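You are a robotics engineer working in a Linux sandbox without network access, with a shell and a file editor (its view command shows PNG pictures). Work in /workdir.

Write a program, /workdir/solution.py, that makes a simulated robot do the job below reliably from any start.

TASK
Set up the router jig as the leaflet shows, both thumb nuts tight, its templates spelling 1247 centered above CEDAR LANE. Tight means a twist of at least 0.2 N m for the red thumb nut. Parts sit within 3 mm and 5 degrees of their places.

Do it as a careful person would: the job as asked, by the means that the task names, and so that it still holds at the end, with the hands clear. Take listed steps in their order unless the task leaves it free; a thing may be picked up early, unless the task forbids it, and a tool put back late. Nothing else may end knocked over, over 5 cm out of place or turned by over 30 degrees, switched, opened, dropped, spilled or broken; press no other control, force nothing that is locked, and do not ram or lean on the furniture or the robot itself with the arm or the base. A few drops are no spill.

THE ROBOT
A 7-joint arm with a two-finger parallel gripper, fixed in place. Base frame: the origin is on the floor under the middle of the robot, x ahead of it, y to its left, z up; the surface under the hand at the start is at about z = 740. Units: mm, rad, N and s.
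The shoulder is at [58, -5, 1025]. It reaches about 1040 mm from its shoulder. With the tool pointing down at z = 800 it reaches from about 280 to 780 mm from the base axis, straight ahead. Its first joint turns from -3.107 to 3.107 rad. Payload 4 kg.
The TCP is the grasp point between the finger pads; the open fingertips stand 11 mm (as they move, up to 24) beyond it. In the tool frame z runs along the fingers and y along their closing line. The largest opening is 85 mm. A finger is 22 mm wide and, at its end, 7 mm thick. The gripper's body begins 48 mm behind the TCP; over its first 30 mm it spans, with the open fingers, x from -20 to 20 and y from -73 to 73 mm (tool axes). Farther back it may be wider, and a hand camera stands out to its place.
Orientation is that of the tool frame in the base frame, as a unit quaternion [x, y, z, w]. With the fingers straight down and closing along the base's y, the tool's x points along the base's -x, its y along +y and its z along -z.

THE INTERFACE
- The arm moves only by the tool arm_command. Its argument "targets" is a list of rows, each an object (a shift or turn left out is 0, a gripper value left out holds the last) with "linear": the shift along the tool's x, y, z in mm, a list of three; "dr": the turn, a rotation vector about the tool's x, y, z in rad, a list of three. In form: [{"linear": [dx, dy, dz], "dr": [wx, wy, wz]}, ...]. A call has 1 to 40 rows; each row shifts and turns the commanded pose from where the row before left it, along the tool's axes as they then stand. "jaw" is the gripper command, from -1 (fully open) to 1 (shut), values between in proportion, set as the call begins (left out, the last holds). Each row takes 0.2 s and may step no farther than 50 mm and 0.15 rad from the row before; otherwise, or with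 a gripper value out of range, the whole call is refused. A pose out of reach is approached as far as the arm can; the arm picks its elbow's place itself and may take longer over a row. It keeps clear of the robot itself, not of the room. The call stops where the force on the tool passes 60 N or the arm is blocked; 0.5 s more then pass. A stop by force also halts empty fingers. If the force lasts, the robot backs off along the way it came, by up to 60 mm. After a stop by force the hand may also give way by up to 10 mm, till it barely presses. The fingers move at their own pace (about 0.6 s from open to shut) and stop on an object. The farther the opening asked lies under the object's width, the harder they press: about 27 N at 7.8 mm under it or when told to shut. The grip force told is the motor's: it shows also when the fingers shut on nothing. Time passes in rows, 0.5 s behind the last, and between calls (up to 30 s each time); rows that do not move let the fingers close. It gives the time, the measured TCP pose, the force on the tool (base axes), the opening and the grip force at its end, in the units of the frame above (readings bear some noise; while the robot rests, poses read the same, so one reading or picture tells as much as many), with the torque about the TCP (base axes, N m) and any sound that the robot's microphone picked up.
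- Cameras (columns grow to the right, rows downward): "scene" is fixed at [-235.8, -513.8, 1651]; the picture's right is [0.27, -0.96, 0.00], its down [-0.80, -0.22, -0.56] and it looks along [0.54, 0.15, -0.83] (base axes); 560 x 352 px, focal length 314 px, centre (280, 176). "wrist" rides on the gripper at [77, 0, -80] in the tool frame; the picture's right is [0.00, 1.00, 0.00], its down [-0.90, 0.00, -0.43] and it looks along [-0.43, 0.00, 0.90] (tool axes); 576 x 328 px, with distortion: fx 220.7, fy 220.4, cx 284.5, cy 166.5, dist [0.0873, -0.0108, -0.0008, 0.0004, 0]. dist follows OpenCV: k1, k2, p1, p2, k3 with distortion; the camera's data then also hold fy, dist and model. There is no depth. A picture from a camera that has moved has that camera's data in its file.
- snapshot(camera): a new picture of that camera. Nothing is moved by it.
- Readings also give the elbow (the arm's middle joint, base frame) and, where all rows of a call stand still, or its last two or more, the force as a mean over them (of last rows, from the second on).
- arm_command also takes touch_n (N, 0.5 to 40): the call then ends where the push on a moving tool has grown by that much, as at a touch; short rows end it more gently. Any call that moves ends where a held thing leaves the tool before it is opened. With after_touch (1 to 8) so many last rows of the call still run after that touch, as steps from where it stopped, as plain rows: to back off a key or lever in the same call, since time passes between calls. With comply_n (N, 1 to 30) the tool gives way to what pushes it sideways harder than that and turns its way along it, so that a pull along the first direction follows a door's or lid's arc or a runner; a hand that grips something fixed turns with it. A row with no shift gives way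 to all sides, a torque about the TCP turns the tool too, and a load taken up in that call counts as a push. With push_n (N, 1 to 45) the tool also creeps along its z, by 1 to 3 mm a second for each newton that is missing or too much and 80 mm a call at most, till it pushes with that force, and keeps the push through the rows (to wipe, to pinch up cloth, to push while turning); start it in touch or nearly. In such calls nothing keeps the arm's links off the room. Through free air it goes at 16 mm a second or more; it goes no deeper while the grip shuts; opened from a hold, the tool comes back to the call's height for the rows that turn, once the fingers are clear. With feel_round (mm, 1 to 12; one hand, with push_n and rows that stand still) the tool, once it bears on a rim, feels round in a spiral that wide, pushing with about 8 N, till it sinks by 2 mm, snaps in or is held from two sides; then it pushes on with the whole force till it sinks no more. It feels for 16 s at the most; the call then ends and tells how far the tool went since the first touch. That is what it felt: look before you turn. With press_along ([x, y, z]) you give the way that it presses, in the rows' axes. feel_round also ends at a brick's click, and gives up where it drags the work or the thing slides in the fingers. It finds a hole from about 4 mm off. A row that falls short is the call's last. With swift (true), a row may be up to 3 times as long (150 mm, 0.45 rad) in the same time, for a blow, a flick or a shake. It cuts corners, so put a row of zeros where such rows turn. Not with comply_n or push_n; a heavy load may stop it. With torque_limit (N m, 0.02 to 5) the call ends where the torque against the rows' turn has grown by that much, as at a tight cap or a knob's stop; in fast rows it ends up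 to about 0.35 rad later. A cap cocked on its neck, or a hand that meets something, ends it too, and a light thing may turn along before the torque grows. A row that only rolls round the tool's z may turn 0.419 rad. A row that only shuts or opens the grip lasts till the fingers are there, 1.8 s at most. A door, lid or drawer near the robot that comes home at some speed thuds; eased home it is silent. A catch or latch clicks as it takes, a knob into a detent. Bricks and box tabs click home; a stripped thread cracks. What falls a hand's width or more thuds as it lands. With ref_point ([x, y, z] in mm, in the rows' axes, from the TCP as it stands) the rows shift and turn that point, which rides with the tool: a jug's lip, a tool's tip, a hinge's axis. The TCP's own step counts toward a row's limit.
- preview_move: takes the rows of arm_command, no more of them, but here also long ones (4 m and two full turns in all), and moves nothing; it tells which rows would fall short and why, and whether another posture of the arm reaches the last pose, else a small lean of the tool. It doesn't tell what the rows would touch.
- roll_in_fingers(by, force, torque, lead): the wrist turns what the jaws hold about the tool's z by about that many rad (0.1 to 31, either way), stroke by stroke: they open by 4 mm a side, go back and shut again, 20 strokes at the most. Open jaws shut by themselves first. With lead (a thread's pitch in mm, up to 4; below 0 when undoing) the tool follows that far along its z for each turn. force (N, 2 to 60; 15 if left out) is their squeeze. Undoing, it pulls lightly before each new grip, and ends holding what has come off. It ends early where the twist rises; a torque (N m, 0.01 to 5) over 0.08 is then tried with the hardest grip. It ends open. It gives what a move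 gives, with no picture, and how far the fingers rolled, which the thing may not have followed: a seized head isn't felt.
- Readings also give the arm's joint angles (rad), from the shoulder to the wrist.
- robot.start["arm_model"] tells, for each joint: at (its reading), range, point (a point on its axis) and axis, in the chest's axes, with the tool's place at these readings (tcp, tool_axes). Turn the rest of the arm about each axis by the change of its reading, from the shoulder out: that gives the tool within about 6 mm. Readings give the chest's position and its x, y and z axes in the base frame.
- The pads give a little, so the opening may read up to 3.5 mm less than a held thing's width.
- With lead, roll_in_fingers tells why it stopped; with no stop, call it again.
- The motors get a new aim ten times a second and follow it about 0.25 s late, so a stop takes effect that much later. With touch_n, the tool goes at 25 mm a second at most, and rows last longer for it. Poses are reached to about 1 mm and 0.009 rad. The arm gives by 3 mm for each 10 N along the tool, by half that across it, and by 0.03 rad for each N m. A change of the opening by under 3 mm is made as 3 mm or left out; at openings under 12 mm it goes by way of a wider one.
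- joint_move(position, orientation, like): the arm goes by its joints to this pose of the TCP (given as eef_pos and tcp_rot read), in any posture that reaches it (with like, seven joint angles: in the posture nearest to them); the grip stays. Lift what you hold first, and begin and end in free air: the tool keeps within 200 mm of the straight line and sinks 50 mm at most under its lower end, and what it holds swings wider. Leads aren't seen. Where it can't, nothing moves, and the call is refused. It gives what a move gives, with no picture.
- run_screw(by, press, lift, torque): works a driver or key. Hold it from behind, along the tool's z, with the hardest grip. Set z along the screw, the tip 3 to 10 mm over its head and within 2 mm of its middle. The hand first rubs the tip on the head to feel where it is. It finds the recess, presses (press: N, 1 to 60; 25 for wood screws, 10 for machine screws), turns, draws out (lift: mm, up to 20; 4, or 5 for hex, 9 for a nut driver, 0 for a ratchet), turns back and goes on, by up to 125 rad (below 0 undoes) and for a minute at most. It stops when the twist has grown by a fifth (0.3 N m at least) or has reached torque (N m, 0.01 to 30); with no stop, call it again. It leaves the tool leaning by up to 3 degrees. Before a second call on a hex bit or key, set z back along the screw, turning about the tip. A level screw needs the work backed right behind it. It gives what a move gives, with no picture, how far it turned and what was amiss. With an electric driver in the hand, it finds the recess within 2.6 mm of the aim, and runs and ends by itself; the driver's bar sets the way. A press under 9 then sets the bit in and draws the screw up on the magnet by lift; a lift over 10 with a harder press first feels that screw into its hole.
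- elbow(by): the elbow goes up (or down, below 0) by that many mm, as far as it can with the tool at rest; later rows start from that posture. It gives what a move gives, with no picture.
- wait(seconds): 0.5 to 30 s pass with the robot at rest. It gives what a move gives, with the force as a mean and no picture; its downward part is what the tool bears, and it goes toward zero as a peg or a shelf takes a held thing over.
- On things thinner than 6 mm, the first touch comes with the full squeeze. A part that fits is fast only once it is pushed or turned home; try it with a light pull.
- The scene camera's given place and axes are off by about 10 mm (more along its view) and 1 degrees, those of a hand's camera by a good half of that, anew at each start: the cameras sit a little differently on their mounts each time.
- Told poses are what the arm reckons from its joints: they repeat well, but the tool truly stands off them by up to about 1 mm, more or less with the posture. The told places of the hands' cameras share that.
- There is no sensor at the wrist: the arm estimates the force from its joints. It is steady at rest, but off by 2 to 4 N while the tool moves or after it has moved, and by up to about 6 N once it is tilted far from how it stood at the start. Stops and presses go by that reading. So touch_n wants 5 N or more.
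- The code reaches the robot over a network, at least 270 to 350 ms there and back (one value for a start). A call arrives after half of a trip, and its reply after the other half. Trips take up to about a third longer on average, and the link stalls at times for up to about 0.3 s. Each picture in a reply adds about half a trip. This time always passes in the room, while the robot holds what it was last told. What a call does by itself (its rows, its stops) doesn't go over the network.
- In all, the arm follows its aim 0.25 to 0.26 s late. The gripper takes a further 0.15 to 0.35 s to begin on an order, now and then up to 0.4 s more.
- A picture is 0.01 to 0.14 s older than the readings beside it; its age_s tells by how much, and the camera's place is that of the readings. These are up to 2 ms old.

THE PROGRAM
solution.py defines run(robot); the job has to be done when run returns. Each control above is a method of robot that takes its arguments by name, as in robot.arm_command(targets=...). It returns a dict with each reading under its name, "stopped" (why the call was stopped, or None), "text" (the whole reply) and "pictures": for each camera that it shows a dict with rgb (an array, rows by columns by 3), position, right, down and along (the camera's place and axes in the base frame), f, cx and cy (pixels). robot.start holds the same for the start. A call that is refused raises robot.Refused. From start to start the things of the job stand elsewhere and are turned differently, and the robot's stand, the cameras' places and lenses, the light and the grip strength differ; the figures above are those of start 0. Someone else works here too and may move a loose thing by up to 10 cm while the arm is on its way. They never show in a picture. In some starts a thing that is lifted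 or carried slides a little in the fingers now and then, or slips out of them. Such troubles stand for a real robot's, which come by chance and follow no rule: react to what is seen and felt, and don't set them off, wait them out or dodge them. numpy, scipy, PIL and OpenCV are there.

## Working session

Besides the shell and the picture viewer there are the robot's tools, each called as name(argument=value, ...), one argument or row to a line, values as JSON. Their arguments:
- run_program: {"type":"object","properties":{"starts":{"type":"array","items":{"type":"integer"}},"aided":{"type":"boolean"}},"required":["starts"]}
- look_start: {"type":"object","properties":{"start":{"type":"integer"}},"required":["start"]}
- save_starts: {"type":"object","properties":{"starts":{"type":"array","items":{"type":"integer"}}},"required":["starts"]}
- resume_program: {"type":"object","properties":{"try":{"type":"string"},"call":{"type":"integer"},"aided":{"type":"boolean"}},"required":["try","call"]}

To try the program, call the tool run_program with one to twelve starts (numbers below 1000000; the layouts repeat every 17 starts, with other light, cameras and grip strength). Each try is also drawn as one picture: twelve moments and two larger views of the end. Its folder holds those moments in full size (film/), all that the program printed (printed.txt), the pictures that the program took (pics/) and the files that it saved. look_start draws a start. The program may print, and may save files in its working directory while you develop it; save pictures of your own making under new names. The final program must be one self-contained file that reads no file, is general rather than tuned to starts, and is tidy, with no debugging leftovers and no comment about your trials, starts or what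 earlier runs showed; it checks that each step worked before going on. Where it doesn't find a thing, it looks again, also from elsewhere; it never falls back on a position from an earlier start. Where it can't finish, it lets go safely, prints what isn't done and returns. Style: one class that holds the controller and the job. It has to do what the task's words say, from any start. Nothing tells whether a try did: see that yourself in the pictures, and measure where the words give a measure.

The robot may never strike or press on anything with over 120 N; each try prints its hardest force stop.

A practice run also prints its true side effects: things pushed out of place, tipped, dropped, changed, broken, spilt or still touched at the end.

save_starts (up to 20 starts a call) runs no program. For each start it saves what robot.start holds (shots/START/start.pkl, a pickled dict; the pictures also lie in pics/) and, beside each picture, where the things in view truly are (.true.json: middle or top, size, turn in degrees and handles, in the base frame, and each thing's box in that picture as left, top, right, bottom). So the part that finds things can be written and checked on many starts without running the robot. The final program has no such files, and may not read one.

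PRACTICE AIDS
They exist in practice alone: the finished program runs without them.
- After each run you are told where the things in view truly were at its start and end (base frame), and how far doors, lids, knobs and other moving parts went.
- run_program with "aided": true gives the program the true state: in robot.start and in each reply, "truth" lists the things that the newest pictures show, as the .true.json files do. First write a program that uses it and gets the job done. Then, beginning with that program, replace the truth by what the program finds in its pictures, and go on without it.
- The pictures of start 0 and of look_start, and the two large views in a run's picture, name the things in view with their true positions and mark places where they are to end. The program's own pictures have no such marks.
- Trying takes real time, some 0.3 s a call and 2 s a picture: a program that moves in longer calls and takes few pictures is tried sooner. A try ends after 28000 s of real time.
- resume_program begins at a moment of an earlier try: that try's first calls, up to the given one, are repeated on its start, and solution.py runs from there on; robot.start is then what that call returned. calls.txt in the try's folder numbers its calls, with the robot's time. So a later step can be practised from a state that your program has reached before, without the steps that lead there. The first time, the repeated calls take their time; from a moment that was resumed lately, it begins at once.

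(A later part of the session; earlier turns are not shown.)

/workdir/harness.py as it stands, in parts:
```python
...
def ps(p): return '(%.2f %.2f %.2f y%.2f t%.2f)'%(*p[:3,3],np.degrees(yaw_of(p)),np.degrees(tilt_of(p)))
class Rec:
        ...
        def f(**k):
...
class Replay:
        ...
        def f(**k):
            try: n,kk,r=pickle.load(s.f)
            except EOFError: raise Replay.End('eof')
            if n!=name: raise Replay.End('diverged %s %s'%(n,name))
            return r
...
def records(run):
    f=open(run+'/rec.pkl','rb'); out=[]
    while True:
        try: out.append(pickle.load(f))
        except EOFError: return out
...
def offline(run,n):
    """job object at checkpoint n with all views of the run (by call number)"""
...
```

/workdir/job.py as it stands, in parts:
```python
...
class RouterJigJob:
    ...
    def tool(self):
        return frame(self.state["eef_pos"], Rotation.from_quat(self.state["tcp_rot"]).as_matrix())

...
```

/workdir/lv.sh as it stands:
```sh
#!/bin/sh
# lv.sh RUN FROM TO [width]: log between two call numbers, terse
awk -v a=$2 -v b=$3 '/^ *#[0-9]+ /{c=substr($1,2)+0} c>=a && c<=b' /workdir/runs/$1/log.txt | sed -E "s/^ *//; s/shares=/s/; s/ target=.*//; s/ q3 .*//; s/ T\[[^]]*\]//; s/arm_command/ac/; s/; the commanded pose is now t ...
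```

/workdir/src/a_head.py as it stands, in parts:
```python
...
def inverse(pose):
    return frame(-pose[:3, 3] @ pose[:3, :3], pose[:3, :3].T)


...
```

View /workdir/v/a.png

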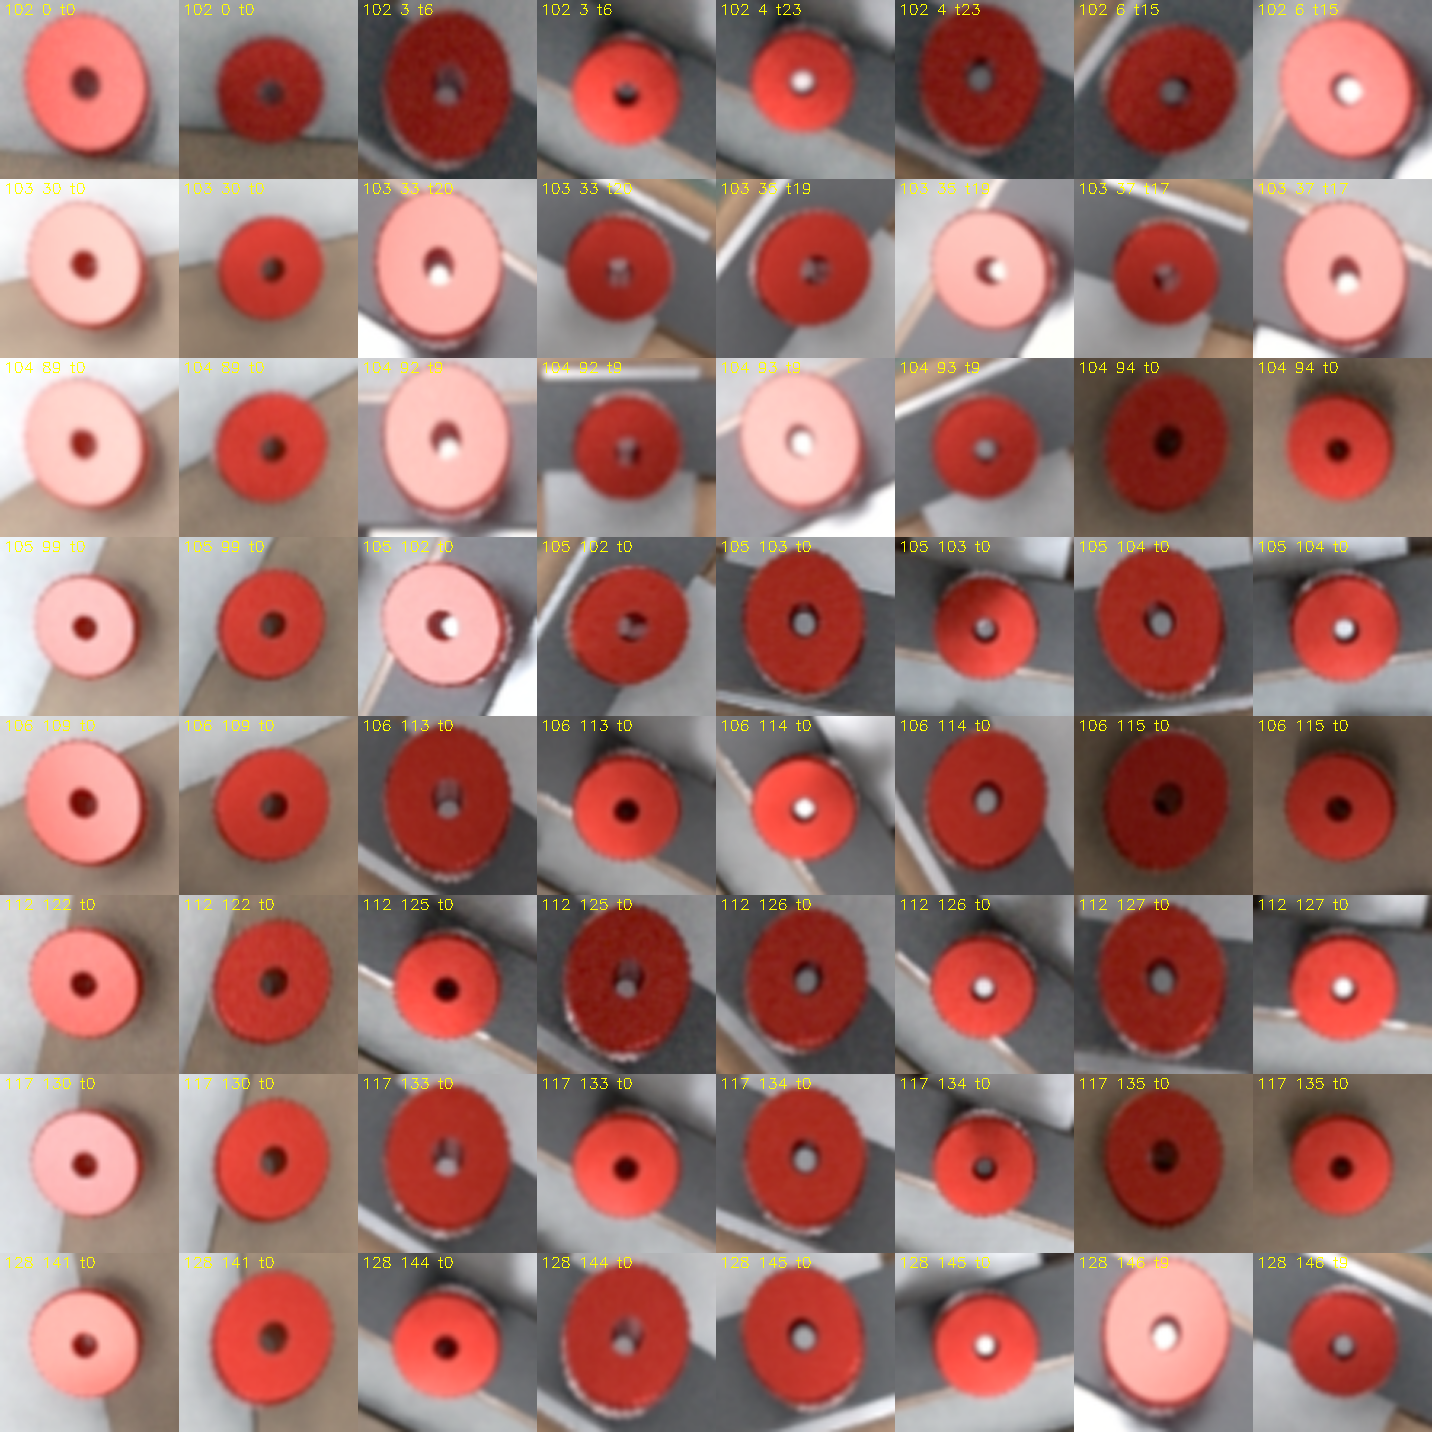

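```bash
cd /workdir && python - <<'E'
from harness import *
for run,a,b in (('022_start117',374,384),('022_start106',389,398)):
    R=records('runs/'+run); j,V=offline(run,sorted(int(f[3:-4]) for f in os.listdir('runs/'+run) if f.startswith('ck_'))[1])
    print(run,ps(j.jig))
    for i in range(a,b):
        n,k,r=R[i]
        if n=='snapshot': continue
        j.state=r; t=j.tool(); print(i,n,len(k.get('targets',[])),np.round(k.get('position',[])),np.round(k.get('like',[]),2),'->',r['eef_pos'],'jig',(inverse(j.jig)@t)[:3,3].round(),np.round(r['joint angles'],2),r['elbow'],r['contact_force'],(r['stopped'] or '')[:70])
E
grep -n "60 N\|force on the tool pass" runs/022_start106/log.txt | head -3; grep -E "TEXT" runs/022_start106/log.txt | grep -v -E "TOUCH|fingers rolled" | head
```

```text
022_start117 (467.23 -357.34 778.80 y-135.03 t0.01)
374 arm_command 1 [] [] -> [482.1, -397.1, 812.3] jig [18. 39. 34.] [-0.76  0.86 -0.01  1.3   0.01  0.97  1.54] [287.2, -225.2, 1298.1] [0.8, 0.0, 0.4] 
375 arm_command 5 [] [] -> [482.3, -397.3, 852.4] jig [18. 39. 74.] [-0.77  0.81 -0.02  1.27  0.01  1.06  1.54] [276.1, -215.1, 1315.1] [-0.5, -1.3, 0.0] 
376 arm_command 2 [] [] -> [470.9, -415.3, 866.0] jig [38. 44. 87.] [-0.96  0.83 -0.13  1.22 -0.12  1.12  1.72] [231.9, -256.1, 1310.8] [-1.4, -1.6, 0.4] 
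378 arm_command 3 [] [] -> [408.1, -481.0, 865.3] jig [129.  46.  86.] [-1.11  0.87 -0.13  1.13 -0.11  1.2   1.86] [199.1, -290.0, 1296.0] [-1.1, -0.6, 1.5] 
380 joint_move 0 [ 105. -636.  839.] [-1.57  1.1   0.    0.71 -0.14  1.48  2.4 ] -> [105.1, -636.3, 838.9] jig [453. -59.  60.] [-1.58  1.1  -0.03  0.71 -0.11  1.48  2.39] [52.0, -375.0, 1216.0] [0.7, -0.7, -2.1] 
382 arm_command 3 [] [] -> [62.3, -629.8, 840.3] jig [479. -93.  61.] [-1.64  1.09 -0.04  0.74 -0.1   1.48  2.48] [26.9, -371.0, 1220.8] [-0.3, -0.5, -1.7] stopped in row 3: the arm was blocked (forearm on something outside); 
383 arm_command 2 [] [] -> [59.4, -625.1, 840.7] jig [478. -99.  62.] [-1.65  1.08 -0.04  0.76 -0.1   1.47  2.49] [23.9, -367.9, 1224.9] [-0.8, 1.1, 1.4] stopped in row 2: the arm was blocked (forearm on something outside); 
022_start106 (481.90 77.78 779.02 y-90.07 t0.03)
389 arm_command 3 [] [] -> [516.2, 42.5, 876.8] jig [35. 34. 98.] [-0.06  0.55 -0.02  1.74 -0.25  0.88  1.77] [277.2, -17.0, 1385.0] [1.3, -1.9, 0.3] 
391 joint_move 0 [ 423. -367.  839.] [-0.87  0.8   0.    1.37 -0.14  1.13  2.51] -> [423.5, -367.3, 839.3] jig [445. -58.  60.] [-0.87  0.8  -0.01  1.36 -0.14  1.14  2.51] [249.0, -235.1, 1317.9] [1.1, -1.2, 0.8] 
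393 arm_command 3 [] [] -> [364.2, -423.0, 840.1] jig [ 501. -117.   61.] [-1.02  0.83 -0.01  1.31 -0.11  1.18  2.65] [215.8, -266.9, 1309.9] [3.2, -1.3, -1.2] 
394 arm_command 1 [] [] -> [360.8, -426.8, 839.4] jig [ 505. -121.   60.] [-1.03  0.83 -0.01  1.31 -0.11  1.18  2.65] [215.8, -266.9, 1309.9] [1.8, -1.5, -0.1] 
396 arm_command 3 [] [] -> [419.3, -374.9, 837.9] jig [453. -62.  59.] [-0.87  0.8   0.02  1.36 -0.14  1.13  2.51] [249.8, -235.1, 1317.0] [2.3, -2.8, -0.3] 
397 arm_command 3 [] [] -> [361.4, -426.4, 839.4] jig [ 504. -120.   60.] [-1.02  0.82  0.01  1.31 -0.12  1.18  2.65] [218.2, -265.0, 1310.9] [3.0, -0.6, -2.9] 
1366:       TEXT hardest press of base, trunk or arm so far: 39 N | stops so far: 1, the hardest at 63 N | stopped: the force on the tool passed its limit at 63 N (the readings are from after the stop); the commanded pose is now the measured one
        TEXT mean force: [1.09, -0.64, 4.68] | the tool went since the first touch: [0.5, 2.4, -16.1] | stopped in row 10: it sank and bears again, or is held from two sides; the commanded pose is now the measured one
       TEXT hardest press of base, trunk or arm so far: 39 N | stops so far: 1, the hardest at 63 N | stopped: the force on the tool passed its limit at 63 N (the readings are from after the stop); the commanded pose is now the measured one
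```

View /workdir/runs/022_start117/film.png

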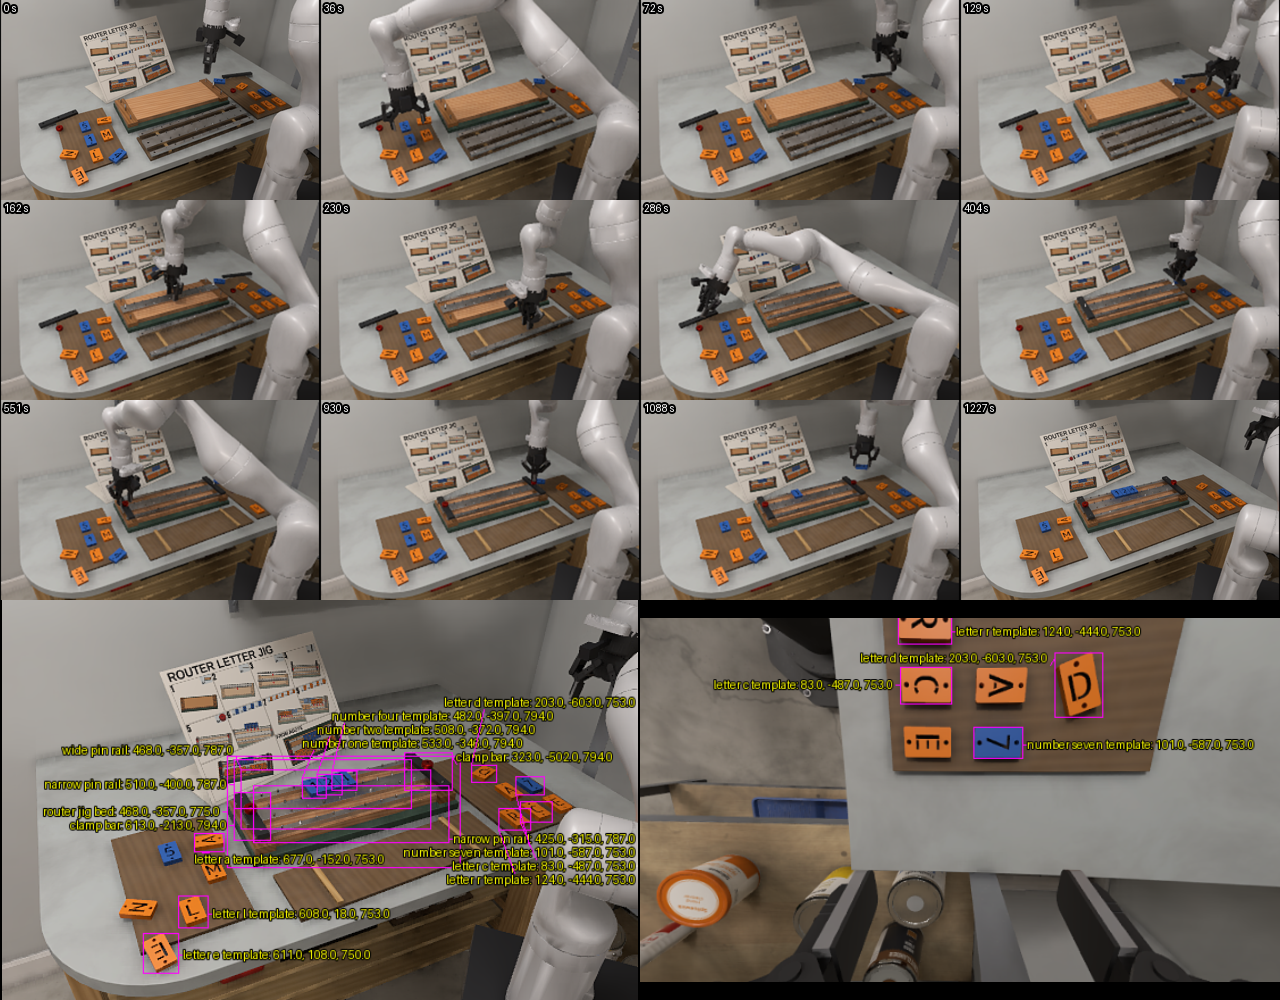

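```bash
cd /workdir; ./lv.sh 022_start118 176 192; echo; ./lv.sh 022_start105 76 175 | grep -v -E "joint_move|ac\[[0-9]*\]  |jaw: -1"| head -64
```

```text
#176 376s ac[1]  -> [369.9, -610.1, 839.5] F[0.3, -0.2, -2.9] w85.3
< locate   (341.77 104.09 -24.53 yaw 179.88 pitch 0.05 roll 20.69)
< plan  <hold=(-9.60 6.05 18.69 y169.35 t140.47) opening=34 depth=3.16 cost=19.24
#178 384s ac[4]  -> [370.5, -610.3, 875.6] F[-0.5, 0.5, -2.8] w85.3
#179 391s joint_move  -> [381.1, -659.8, 878.7] F[-1.7, 0.8, -2.9] w85.3
#180 393s ac[6] {jaw: 0.2} -> [383.6, -664.8, 805.7] F[-2.4, -1.9, -2.1] w34.4
< fit clamp bar <(370.14 -672.30 754.18 y45.06 t20.69) score=0.74 s[0.74 0.96 0.  ]> 
#182 395s ac[2]  -> [372.4, -673.2, 786.0] F[-2.6, -0.7, -2.0] w34.4
#183 397s ac[6] {touch_n: 6.0} -> [363.6, -680.5, 774.9] F[-2.4, -0.9, -1.1] w34.4
#184 398s ac[1] {jaw: 1.0} -> [364.1, -680.4, 775.1] F[-2.6, -1.1, -0.9] w24.4
#185 401s ac[8]  -> [363.6, -680.2, 857.4] F[-2.2, 0.2, -2.8] w24.4
#186 403s ac[6]  -> [328.7, -644.8, 957.5] F[-2.7, 0.1, -2.3] w24.4
#187 407s joint_move  -> [376.5, -592.6, 915.7] F[-0.7, 1.8, -0.8] w0.0
TEXT stopped: the held thing left the tool
FAILED in insert : a move was stopped: the held thing left the tool
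> recover []
> look_around [<clamp bar (376.82 -582.42 894.83 y78.78 t4.70)>]
#188 410s joint_move  -> [349.2, -544.9, 1060.0] F[-1.1, 1.7, 0.0] w0.0
#189 412s ac[1] {jaw: -1.0} -> [349.2, -545.0, 1060.0] F[-1.0, 1.8, 0.1] w85.3
#191 414s ac[3]  -> [427.4, -502.3, 1060.0] F[-1.3, 0.2, -0.8] w85.3

#77 185s ac[2] {jaw: 0.48} -> [291.5, -265.2, 822.1] F[-0.7, -1.6, 2.9] w21.5
< fit narrow rail <(290.48 -264.85 766.74 y48.14 t0.00) score=1.00 s[1.   0.   0.75]> 
#80 189s ac[6] {touch_n: 6.0} -> [290.7, -264.4, 781.9] F[-1.2, -0.6, 1.6] w21.5
#81 190s ac[1] {jaw: 1.0} -> [290.6, -264.3, 782.1] F[-1.6, -0.1, 1.2] w13.9
TEXT stopped in row 6: the held thing left the tool
FAILED in insert : a move was stopped: stopped in row 6: the held thing left the tool
> recover []
> look_around [<narrow rail (421.13 -382.56 834.84 y45.28 t0.35)>]
< find  <narrow rail (371.11 -337.58 789.93 y-134.81 t0.00)> 
< locate   (4.05 -32.07 11.27 yaw 0.21 pitch 0.00 roll 0.00)
< plan  <hold=(-0.00 -4.77 18.56 y180.00 t168.54) opening=24 depth=3.58 cost=16.72
#93 218s ac[7] {jaw: 0.44} -> [362.0, -328.2, 847.4] F[1.4, -1.5, 0.9] w24.1
< fit narrow rail <(370.95 -337.85 789.81 y-134.67 t0.00) score=0.99 s[0.99 0.   0.81]> 
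#96 222s ac[6] {touch_n: 6.0} -> [367.7, -334.5, 809.4] F[0.0, 1.2, 4.3] w24.1
#97 224s ac[1] {jaw: 1.0} -> [367.6, -335.4, 812.5] F[0.0, -0.3, 8.3] w0.0
#98 226s ac[1] {jaw: 0.44} -> [367.8, -335.3, 811.3] F[1.7, -0.9, 1.6] w24.1
FAILED in pick : the fingers did not close on it
< find  <narrow rail (370.95 -337.85 789.81 y-134.67 t0.00)> 
< locate   (4.36 -28.26 11.00 yaw -0.10 pitch 0.00 roll 0.00)
< plan  <hold=(-0.00 -4.77 18.56 y180.00 t168.54) opening=24 depth=3.58 cost=23.03
#106 242s ac[7] {jaw: 0.44} -> [364.8, -331.8, 847.3] F[1.0, -0.8, 2.7] w24.4
< fit narrow rail <(373.46 -340.66 789.53 y-135.00 t0.00) score=0.94 s[0.94 0.   0.84]> 
#109 245s ac[6] {touch_n: 6.0} -> [369.7, -336.8, 809.2] F[-0.4, -0.4, 5.7] w24.4
#110 247s ac[1] {jaw: 1.0} -> [370.0, -337.1, 812.8] F[-1.8, 2.2, 10.7] w0.0
#111 249s ac[1] {jaw: 0.44} -> [370.6, -338.5, 814.9] F[0.2, -0.4, 4.4] w24.1
FAILED in pick : the fingers did not close on it
< find  <narrow rail (373.46 -340.66 789.53 y-135.00 t0.00)> 
> look_around [<narrow rail (373.46 -340.66 789.53 y-135.00 t0.00)>]
< find  <narrow rail (367.67 -334.54 789.83 y-135.73 t0.00)> 
< locate   (4.23 -36.48 11.43 yaw -0.76 pitch 0.00 roll 0.00)
< plan  <hold=(-0.00 -0.00 15.50 y180.00 t180.00) opening=18 depth=8.50 cost=22.70
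#127 280s ac[7] {jaw: 0.58} -> [368.2, -334.4, 845.6] F[0.3, -2.5, 0.8] w18.0
< fit narrow rail <(367.61 -334.85 789.95 y-135.68 t0.00) score=1.00 s[1.   0.   0.71]> 
#130 284s ac[6] {touch_n: 6.0} -> [367.7, -334.9, 811.5] F[0.6, -2.0, 1.7] w17.7
TEXT stopped in row 6: TOUCH
FAILED in pick : the fingers met something
< find  <narrow rail (367.61 -334.85 789.95 y-135.68 t0.00)> 
< locate   (4.32 -36.45 11.31 yaw -0.77 pitch 0.00 roll 0.00)
< plan  <hold=(-0.00 -0.00 15.50 y180.00 t180.00) opening=18 depth=8.50 cost=27.85
#139 299s ac[1] {jaw: 0.58} -> [368.0, -334.5, 846.0] F[-2.1, -1.7, 1.1] w18.3
< fit narrow rail <(367.67 -334.84 789.84 y-135.67 t0.00) score=1.00 s[1.   0.   0.81]> 
#142 303s ac[6] {touch_n: 6.0} -> [368.2, -335.8, 812.7] F[-0.8, -1.0, 1.1] w18.3
TEXT stopped in row 6: TOUCH
FAILED in pick : the fingers met something
< find  <narrow rail (367.67 -334.84 789.84 y-135.67 t0.00)> 
< locate   (4.39 -36.44 11.24 yaw -0.74 pitch 0.00 roll 0.00)
< plan  <hold=(-0.00 -0.00 15.50 y180.00 t180.00) opening=18 depth=8.50 cost=32.80
#151 320s ac[7] {jaw: 0.58} -> [367.6, -334.2, 845.4] F[1.7, -1.5, 1.6] w18.0
< fit narrow rail <(367.52 -334.56 789.77 y-135.69 t0.00) score=1.00 s[1.   0.   0.73]> 
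#154 323s ac[6] {touch_n: 6.0} -> [367.6, -334.6, 811.7] F[1.0, -0.3, 0.9] w18.0
TEXT stopped in row 6: TOUCH
FAILED in pick : the fingers met something
< find  <narrow rail (367.52 -334.56 789.77 y-135.69 t0.00)> 
< locate   (4.40 -36.55 11.04 yaw -0.76 pitch 0.09 roll 0.00)
< plan  <hold=(-0.00 -0.00 15.50 y180.00 t180.00) opening=18 depth=8.50 cost=37.54
#163 339s ac[1] {jaw: 0.58} -> [367.7, -334.5, 845.5] F[-0.5, -1.7, 0.1] w17.7
< fit narrow rail <(367.45 -334.69 789.57 y-135.70 t0.09) score=1.00 s[1.   0.   0.73]> 
#166 343s ac[6] {touch_n: 6.0} -> [367.3, -334.7, 807.3] F[-0.2, 0.3, 6.9] w17.7
#167 344s ac[1] {jaw: 1.0} -> [367.7, -334.8, 807.3] F[-0.2, 0.1, 6.9] w13.9
< fit narrow rail <(439.50 -400.16 810.33 y-135.09 t1.40) score=0.91 s[0.91 0.   0.58]> 
< check_grip   grip (0.13 -0.08 -20.83 yaw -179.91 pitch 1.53 roll 0.00) in jig (-0.34 60.23 31.34 yaw -0.28 pitch 1.43 roll -0.04)
```

```bash
cd /workdir && ls && cat mk.sh && wc -l src/*.py && cat src/a_head.py src/b_init.py
```

```text
__pycache__
an.py
cal1.pkl
cal1.py
cal2.py
dev.py
geo.py
glyphs.pkl
harness.py
job.py
lg.sh
lv.sh
m1.py
m2.py
m3.py
m4.py
mk.sh
mkset.py
pics
runs
sheet.py
shots
show.py
sm.sh
solution.py
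src
start0
t1.py
t10.py
t11.py
t12.py
t13.py
t14.py
t15.py
t16.py
t17.py
t18.py
t19.py
t2.py
t20.py
t21.py
t22.py
t3.py
t4.py
t5.py
t6.py
t7.py
t8.py
t9.py
tl.py
v
cd /workdir; cat src/*.py > job.py
  375 src/a_head.py
   22 src/b_init.py
  355 src/c_vision.py
  242 src/d_move.py
  316 src/e_job.py
    4 src/z_run.py
 1314 total
"""Set up the router letter jig: rails, clamp bars, thumb nuts, then 1247 above CEDAR LANE.

Poses are 4 x 4 matrices in mm. A part's frame lies in the middle of its top face, with z up and y
along the line on which it is gripped. The jig's frame lies in the middle of the bed, level with the
tops of its end blocks, with x along the writing and y toward the leaflet.
"""
from contextlib import suppress
from functools import lru_cache
from itertools import product
from types import SimpleNamespace as Record

import cv2
import numpy as np
from scipy.optimize import least_squares
from scipy.spatial.transform import Rotation

# The words, each with its row (1 is nearer the leaflet) and its first column.
WORDS = (("1247", 1, 3), ("CEDAR", -1, 0), ("LANE", -1, 6))

THICK, RAIL_TOP = 10.0, 11.0  # rails, bars and templates are equally thick
POST_X, POST_Y, STUD_TOP, DOWEL_TOP, BOARD_WIDTH = 205.0, 60.0, 33.0, 20.0, 148.0
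PIN_Y, PIN_HEIGHT, COLUMNS = 17.0, 7.0, 36.0 * (np.arange(10) - 4.5)
NUT_RADIUS, NUT_HEIGHT, THREAD_PITCH, THREAD_LENGTH = 12.5, 15.0, 1.0, 6.0
TABLE_Z, JIG_HEIGHT, MAT_HEIGHT, RACK_HEIGHT = 740.0, 38.0, 8.0, 16.0

GRIP_DEPTH = 8.5  # of the fingertips under a part's top
CRUISE = STUD_TOP + 14  # the hand and what it holds travel this high over the jig
HOVER = 40.0  # the hand takes its last look from this far short of a grip
NEAR, FAR = 160.0, 260.0  # heights of the camera for close and for wide views
TOUCH, TIGHT = 6.0, 0.4  # N, N m
SLACK = 2.0  # a part is felt to be seated up to this far over its place
DETOUR = 8.0  # the cost of a grip with which a part can only be set aside
LEANS = (-0.5, 0.95)  # how far the hand can lean just over the bench, camera down and camera up
WIDE_OPEN = 85.0
LEVEL = (20, 20, 3, .0003, .01, .1)  # how far off the pose of something that lies level may be


def shape(size, tint, faces=((0, 0),), thick=THICK, holes=(), bore=0.0, pegs=(), peg_tint=(-.5, -.5, -.5)):
    """A kind of thing: level faces of that size, with holes, and round pegs (x, y, foot, top, radius, rounding).

    A tint is a mix of R, G, B in which a face or peg stands out from what lies behind it.
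    """
    return Record(size=size, tint=np.reshape(tint, (-1, 3)).astype(float), faces=faces, thick=thick, holes=holes, bore=bore,
                  pegs=np.reshape(pegs, (-1, 6)).astype(float), peg_tint=peg_tint)


SHAPES = {
    "bed": shape((452, 170), (1, 0, -1), thick=JIG_HEIGHT, peg_tint=(-1, 0, 1),
                 pegs=[(x, y, 10, DOWEL_TOP if y else STUD_TOP, 3, 1)
                       for x in (-POST_X, POST_X) for y in (-POST_Y, 0, POST_Y)]),
    "wide rail": shape((440, 43), (-.4, 0, 1), holes=[(-POST_X, 0), (POST_X, 0)], bore=3.5,
                       pegs=[(x, y, 0, PIN_HEIGHT, 2, 2) for x in COLUMNS for y in (-PIN_Y, PIN_Y)]),
    "narrow rail": shape((440, 14), (-.4, 0, 1), holes=[(-POST_X, 0), (POST_X, 0)], bore=3.5,
                         pegs=[(x, 0, 0, PIN_HEIGHT, 2, 2) for x in COLUMNS]),
    "clamp bar": shape((150, 24), [(-1, 0, .3), (-1.2, 0, 1.2)],
                       holes=[(-POST_Y, 0), (0, 0), (POST_Y, 0)], bore=3.3),
    "thumb nut": shape((2 * NUT_RADIUS,) * 2, (0, 0, 0), faces=(), thick=NUT_HEIGHT, holes=[(0, 0)], bore=3,
                       pegs=[(0, 0, -9.5, 0, NUT_RADIUS, 1), (0, 0, -NUT_HEIGHT, -9.5, 7.5, 0)], peg_tint=(.7, -1, -.2)),
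    "digit": shape((34, 54), (-1, 0, 1), holes=[(0, -21.5), (0, 21.5)], bore=2.5),
    "letter": shape((34, 54), (1, 0, -1), holes=[(0, -21.5), (0, 21.5)], bore=2.5),
}
RAILS, TEMPLATES = ("wide rail", "narrow rail"), ("digit", "letter")
RIM, HOLE, PEG = range(3)  # the sorts of edge

# The strokes cut into the templates, as runs of x, y in mm.
GLYPHS = {
    "1": [(3.5, 13, 3.5, -13), (2.5, 12, -3, 6.5)],
    "2": [(-6.5, 10.5, -3, 12, 2, 12, 5.5, 9.5, 6.2, 5, 4, 0, -6.5, -11.7, 6.5, -11.7)],
    "4": [(4.5, 13, 4.5, -13), (-1, 7.5, -7.8, -5.3, -1, -5.5), (5, -5.5, 7.8, -5.5)],
    "5": [(5, 12, -5, 12, -6.2, 0), (-1.5, 2, 2, 1.5, 5.5, -1.5, 6.2, -6, 4, -10.5, -1, -12, -6.3, -10.3)],
    "7": [(-6.5, 12, 6, 12, -3.5, -13)],
    "A": [(-9.2, -13, 0, 12.5, 9.2, -13), (-1.2, -6.2, 1.2, -6.2)],
    "C": [(-.7, 11.7, -3, 10.5, -6, 6, -7, 0, -6, -6, -3, -10.5, -.7, -11.7), (4.2, 11.5, 6.5, 10.3),
          (4.2, -11.5, 6.5, -10.3)],
    "D": [(-8.7, 13, -8.7, -13), (-3, 12, 2, 11.5, 6.5, 8, 8.8, 2, 8.8, -2, 6.5, -8, 2, -11.5, -3, -12)],
    "E": [(-6.2, 13, -6.2, -13), (-.5, 12, 6, 12), (-.5, 0, 5, 0), (-.5, -12, 6, -12)],
    "L": [(-6.2, 13, -6.2, -11.7, 6.5, -11.7)],
    "M": [(-9.5, -13, -9.5, 13), (-8, 12, -2.3, -6.5), (2.3, -6.5, 8, 12), (9.5, 13, 9.5, -13)],
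    "N": [(-7.5, 13, -7.5, -13), (-1.9, 5.5, 6.5, -12), (7.5, 13, 7.5, -13)],
    "R": [(-7, 13, -7, -13), (-1.2, 12, 2, 11.5, 5.3, 8.5, 5.8, 4, 3.5, -.5, -1.2, -2), (0, -2, 6.5, -13)],
}


class Failed(Exception):
    """A step that did not work."""


# ---------------------------------------------------------------------------------------- geometry

def frame(position=(0, 0, 0), turn=(0, 0, 0)):
    """A pose from a position and a rotation vector or matrix."""
    pose = np.eye(4)
    turn = np.array(turn, float)
    pose[:3, :3] = turn if turn.ndim == 2 else cv2.Rodrigues(turn)[0]
    pose[:3, 3] = position
    return pose


def flat(x=0.0, y=0.0, z=0.0, yaw=0.0):
    return frame((x, y, z), (0, 0, yaw))


def inverse(pose):
    return frame(-pose[:3, 3] @ pose[:3, :3], pose[:3, :3].T)


def carry(pose, points):
    return np.asarray(points, float) @ pose[:3, :3].T + pose[:3, 3]


def turn_of(pose):
    return Rotation.from_matrix(pose[:3, :3]).as_rotvec()


def nudged(pose, shift=(0, 0, 0), turn=(0, 0, 0)):
    """The pose shifted along, and turned in place about, the base's axes."""
    return frame(pose[:3, 3] + shift, frame(turn=turn)[:3, :3] @ pose[:3, :3])


def yaw_of(pose):
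    return np.arctan2(pose[1, 0], pose[0, 0])


def tilt_of(pose):
    return np.arccos(np.clip(pose[2, 2], -1, 1))


def gap(pose, other):
    return norm(pose[:3, 3] - other[:3, 3])


def wrap(angle):
    return (angle + np.pi) % (2 * np.pi) - np.pi


def norm(vectors):
    return np.linalg.norm(vectors, axis=-1)


def squared_up(axes):
    """The rotation nearest to three rounded axes."""
    u, _, vt = np.linalg.svd(np.array(axes, float).T)
    return u @ vt


def grid(xs, ys, z=0.0):
    x, y = np.meshgrid(xs, ys)
    return np.stack([x, y, np.full_like(x, z, dtype=float)], -1)


def ring(centre, radius, count):
    """Points on a level circle, and their outward normals."""
    angles = np.arange(count) * 2 * np.pi / count
    normals = np.stack([np.cos(angles), np.sin(angles), 0 * angles], -1)
    return np.array([*centre, 0.0]) + radius * normals, normals


def between(start, end, pace=20.0):
    """Poses on the straight way to the end, a row apart."""
    shift, turn = end[:3, 3] - start[:3, 3], turn_of(end @ inverse(start))
    count = int(max(norm(shift) / pace, norm(turn) / 0.14)) + 1
    return [nudged(start, part * shift, part * turn) for part in np.arange(1, count + 1) / count]


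def route(*corners):
    """Rows from corner to corner, with a row of rest at each; legs too short to matter are left out."""
    rows = []
    for corner in corners[1:]:
        start = rows[-1] if rows else corners[0]
        if gap(start, corner) > 2:
            rows += between(start, corner) + [corner]
    return rows


def skin(box, spacing):
    """Points on the faces of a box that is given by two corners."""
    axes = [np.linspace(low, high, int((high - low) / spacing) + 2) for low, high in zip(*box)]
    points = np.stack(np.meshgrid(*axes), -1).reshape(-1, 3)
    return points[np.any((points == box[0]) | (points == box[1]), 1)]


# ------------------------------------------------------------------------------------------ shapes

def face_edges(kind):
    """The level edges of a thing, clear of its corners: rows of point, outward normal and sort."""
    form, rows = SHAPES[kind], []
    for middle in form.faces:
        for axis, side in product((0, 1), (-1, 1)):
            reach, normal = form.size[1 - axis] / 2 - 3, side * np.eye(3)[axis]
            places = np.linspace(-reach, reach, int(4 * reach ** 0.6))
            if kind == "bed" and axis == 1:  # between the end blocks lies the narrower work board
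                rows += [[x, side * BOARD_WIDTH / 2, 0, *normal, RIM] for x in np.linspace(-178, 178, 90)]
                places = np.add.outer((-POST_X, POST_X), np.linspace(-16, 16, 20)).ravel()
            rows += [[*((*middle, 0) + normal * form.size[axis] / 2 + place * np.eye(3)[1 - axis]), *normal, RIM]
                     for place in places]
    for middle in form.holes:
        rows += [[*point, *-normal, HOLE] for point, normal in zip(*ring(middle, form.bore, 16))]
    return np.array(rows)


def peg_outline(peg, eye):
    """The outline of a round peg as seen from the eye: rows of point, outward normal and sort."""
    x, y, foot, top, radius, rounding = peg
    points, normals = ring((x, y), radius, int(4 + 4 * radius))
    facing, rows = np.sum((eye - points) * normals, 1), []
    for z, up, bevel in ((top, 1, rounding), (foot, -1, 0)):
        outward = normals * abs(eye[2] - z) + np.outer(np.abs(facing), (0, 0, up))
        outward /= norm(outward)[:, None]
        rim = points + (0, 0, z) + bevel * (outward - normals - (0, 0, up))
        rows += list(np.c_[rim, outward, np.full(len(rim), PEG)][(facing > 0) != ((eye[2] - z) * up > 0)])
    away = np.array([x - eye[0], y - eye[1]])
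    if norm(away) > 2 * radius:
        for side, z in product((-1, 1), np.linspace(foot, top - rounding, 5)[1:-1]):
            angle = np.arctan2(away[1], away[0]) + side * np.arccos(-radius / norm(away))
            rows.append([x + radius * np.cos(angle), y + radius * np.sin(angle), z, np.cos(angle), np.sin(angle), 0, PEG])
    return np.reshape(rows, (-1, 7))


def edges_in_view(kind, eye):
    """The edges of a thing that show well from the eye: rows of point, outward normal and sort."""
    def steep(edges, slant):
        return edges[norm(edges[:, :3] - eye) < slant * eye[2]]

    pegs = SHAPES[kind].pegs
    outlines = [peg_outline(peg, eye) for peg in pegs]
    if kind != "thumb nut":
        return steep(np.vstack([EDGES[kind], *outlines]), 1.7)
    rows = [steep(EDGES[kind], 3), steep(EDGES[kind] - NUT_HEIGHT * np.eye(7)[2], -3)]
    for outline, (_, _, foot, top, radius, _) in zip(outlines, pegs[::-1]):  # knob and collar hide each other
        rays = outline[:, :3] + np.arange(-30, 30)[:, None, None] * (outline[:, :3] - eye) / norm(eye)
        hidden = (norm(rays[..., :2]) < radius + 1) & (rays[..., 2] > foot - 0.5) & (rays[..., 2] < top + 0.5)
        rows.append(outline[~hidden.any(0)])
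    return np.vstack(rows)


def solid_boxes(kind):
    """Boxes, as two corners each, that hold a thing's body and then its pegs."""
    form = SHAPES[kind]
    x, y = np.divide(form.size, 2)
    return np.array([((-x, -y, -form.thick), (x, y, 0))]
                    + [((x - r, y - r, min(foot, 0)), (x + r, y + r, top)) for x, y, foot, top, r, _ in form.pegs])


def holes_of(part):
    return carry(part.pose, [(*hole, 0) for hole in SHAPES[part.kind].holes])


def corners_of(part):
    return carry(part.pose, list(product(*BOXES[part.kind][0].T)))


def levelled(kind, pose):
    """The pose without any slope of under 3 mm across the part, and along which of x and y that leaves it level."""
    if kind == "thumb nut":
        pose = pose @ flat(yaw=np.arctan2(-pose[2, 1], -pose[2, 0]))
    level = (np.abs(pose[2, :2]) * SHAPES[kind].size < 3) & (abs(pose[2, 2]) > 0.8)
    x, y = pose[2, :2] * level * np.sign(pose[2, 2])
    return pose @ frame(turn=(-y, x, 0)), level


def between_pads(grip, kind, share=1.0):
    """A part's pose in the tool frame, brought by that share to where the two pads centre and square it."""
    side = grip[:3, np.abs(grip[1, :2]).argmax()]
    turn = np.cross(side, (0, np.sign(side[1]), 0))
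    if kind == "thumb nut":
        turn = grip[1, 2] * np.cross((0, 1, 0), grip[:3, 2])
    return nudged(grip, (0, -share * grip[1, 3], 0), share * turn)


def uprighted(grip):
    """A part's pose in the tool frame, turned as far as it would be left tipped when the hand sets it down."""
    lean = np.arctan2(grip[0, 2], -grip[2, 2])
    return nudged(grip, turn=(0, lean - np.clip(lean, *LEANS), 0))


def glyph_face(strokes):
    """A template's face, 1 where it is solid, at 2 pixels a mm over x -14 .. 14 and y -25 .. 25."""
    face = np.full((408, 232), 255, np.uint8)
    for stroke in strokes:
        run = np.round(np.reshape(stroke, (-1, 2)) * 8 + (115.5, 203.5)).astype(np.int32)
        cv2.polylines(face, [run], False, 0, 28)
    face[:97] = face[311:] = 255
    for row in (32, 376):
        cv2.circle(face, (116, row), 20, 0, -1)
    return cv2.GaussianBlur(face.astype(np.float32) / 255, (0, 0), 5)[4::4, 4::4]


def fingertip(opening):
    """How far the fingertips stand beyond the TCP."""
    return float(np.interp(opening, (0, 20, 30, 42, 55, 64, 75, 85), (24, 24, 23.5, 22.3, 20, 18, 14.8, 11)))


def hand_boxes(opening):
    """Boxes in the tool frame, as two corners each, that hold the two fingers, then their links and the palm."""
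    half, tip = opening / 2, fingertip(opening)
    boxes = [((-11.3, side * (half - .3), tip - 40), (11.3, side * (half + 7.3), tip + .3)) for side in (-1, 1)]
    for side in (-1, 1):
        boxes += [((-14, side * (half + 6), tip - 45), (14, side * (half + 16), tip - 20)),
                  ((-20, side * (half + 2), -70), (20, side * (half / 2 + 58), tip - 38))]
    return np.sort(np.array(boxes + [((-20, -45, -80), (20, 45, -48))], float), axis=1)


@lru_cache(maxsize=None)
def hand_points(opening):
    """Points on the hand, its camera and the wrist, in the tool frame."""
    boxes = hand_boxes(opening)
    behind = np.array([((40, -48, -115), (102, 48, -68)), ((-48, -48, -300), (48, 48, -80))], float)
    return np.vstack([skin(box, spacing) for some, spacing in ((boxes[:2], 3), (boxes[2:], 9), (behind, 25))
                      for box in some])


def like_turns(kind):
    """The turns about z that leave a part looking the same."""
    return (0.0,) if kind in TEMPLATES else ANY_TURN if kind == "thumb nut" else (0.0, np.pi)


def tipped_grips(part):
    """The ways to grip a part that has tipped over, so as to turn it upright; the best first."""
    width, ways = SHAPES[part.kind].size[1], []
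    middle, up = carry(part.pose, (0, 0, -THICK / 2)), part.pose[:3, 2]
    floor = middle[2] - THICK / 2 * abs(up[2]) - SHAPES[part.kind].size[0] / 2 * norm(up[:2])
    for turn, lean in product(ANY_TURN + np.arctan2(up[1], up[0]), np.linspace(*LEANS, 15)):
        tool = flat(*middle, turn) @ FINGERS_DOWN @ frame(turn=(0, lean, 0)) @ frame((0, 0, 3 - fingertip(width)))
        lowest = middle[2] - 3 * np.cos(lean) - 11.3 * np.sin(abs(lean))
        hold = inverse(part.pose) @ nudged(tool, (0, 0, max(0.0, floor + 1.2 - lowest)))
        left = norm(turn_of(hold @ uprighted(inverse(hold))))
        if abs(hold[2, 1]) < 0.2:
            ways.append(Record(hold=hold, width=width, opening=width + 10, depth=GRIP_DEPTH, aside=True,
                               cost=20 * left + 4 * abs(lean)))
    return sorted(ways, key=lambda way: way.cost)


def grip_on(part, choice):
    """A choice of grip worked out: the tool's pose on the part, as deep as what the part lies on allows."""
    form = SHAPES[part.kind]
    width = form.size[not choice.across]
    opening = round(width * np.cos(choice.roll) + THICK * np.sin(abs(choice.roll))) + 2 * choice.play
    axes = flat(z=-THICK / 2, yaw=choice.turn) @ frame((choice.shift, 0, 0), (choice.roll, 0, 0))
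    hand = FINGERS_DOWN @ frame(turn=(0, choice.lean, 0)) @ frame((0, 0, -fingertip(width)))
    tips = np.array([carry(axes @ hand, list(product((-11.3, 11.3), (side * width / 2, side * (opening / 2 + 7.3)),
                                                     [fingertip(width)]))) for side in (-1, 1)])
    under = np.clip(tips, *BOXES[part.kind][0]) * (1, 1, 0) - (0, 0, form.thick)
    depth = -tips[:, ::2, 2].min(1).max()
    lift = max(depth - GRIP_DEPTH, 1.2 + ((under - tips) @ part.pose[2, :3]).max())
    return Record(hold=axes @ flat(z=lift) @ hand, width=width, opening=opening, depth=depth - lift,
                  aside=choice.across, cost=choice.cost)


def grip_choices(kind):
    """The ways to grip a part, the plainest first.

    The hand turns about the part's z, leans about its closing line, rolls about its own x, shifts along
    the part, and opens by some play on either side. A template may also be gripped across, to set it aside.
    """
    turns = ANY_TURN[::3] if kind in TEMPLATES else like_turns(kind)
    shifts = (0, 3, -3, 6, -6, 9, -9) if kind in TEMPLATES else (0, 12, -12, 24, -24) if kind == "clamp bar" else (0,)
    rolls = (0, .04, -.04, .08, -.08) if kind in TEMPLATES else np.arange(-6, 7) * 0.05
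    choices = [Record(turn=turn, lean=lean, roll=roll, shift=shift, play=play,
                      across=kind in TEMPLATES and abs(np.sin(turn)) > 0.5)
               for turn, lean, roll, shift, play in product(turns, (0, .2, -.2, .35, .5, .65), rolls, shifts, (4, 2))]
    for choice in choices:
        choice.cost = (8 * abs(choice.lean) + 15 * abs(choice.roll) + 0.2 * abs(choice.shift) + 0.7 * (4 - choice.play)
                       + DETOUR * choice.across)
    return sorted(choices, key=lambda choice: choice.cost)


HALF_TURN, ANY_TURN = flat(yaw=np.pi), np.arange(12) * np.pi / 6
GRIPS = {kind: grip_choices(kind) for kind in SHAPES}
EDGES = {kind: face_edges(kind) for kind in SHAPES}
BOXES = {kind: solid_boxes(kind) for kind in SHAPES}
FACES = {sign: glyph_face(strokes) for sign, strokes in GLYPHS.items()}
FACE_POINTS = grid(np.arange(-28, 29) / 2, np.arange(-50, 51) / 2)
FINGERS_DOWN = frame(turn=(np.pi, 0, 0))  # the tool, with the camera on the side of +x


class RouterJigJob:
    """Looks, moves and does the job."""

    def __init__(self, robot):
        self.robot = robot
        self.troubles = (Failed, robot.Refused)
        self.state = robot.start
        self.arm = robot.start["arm_model"]
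        self.chest = np.array(robot.start["chest position"])
        self.aim = self.tool()  # the commanded pose, from which the next rows start
        wrist = robot.start["pictures"]["wrist"]
        camera = frame(wrist["position"], squared_up([wrist[k] for k in ("right", "down", "along")]))
        self.mount = inverse(frame(self.state["eef_pos"], squared_up(self.arm["tool_axes"]))) @ camera
        self.mount_error = np.eye(4)  # from where the hand camera is told to be to where it is
        self.calibrated = False
        self.balance = np.ones(3, np.float32)  # the gains of red, green and blue
        self.table = TABLE_Z
        self.jig = None
        self.loose, self.placed = [], []
        self.vacated, self.blocked = [], []  # where parts have lain, and where the fingers got no hold
        self.held = None  # the part in the fingers; its grip is its pose in the tool frame
```

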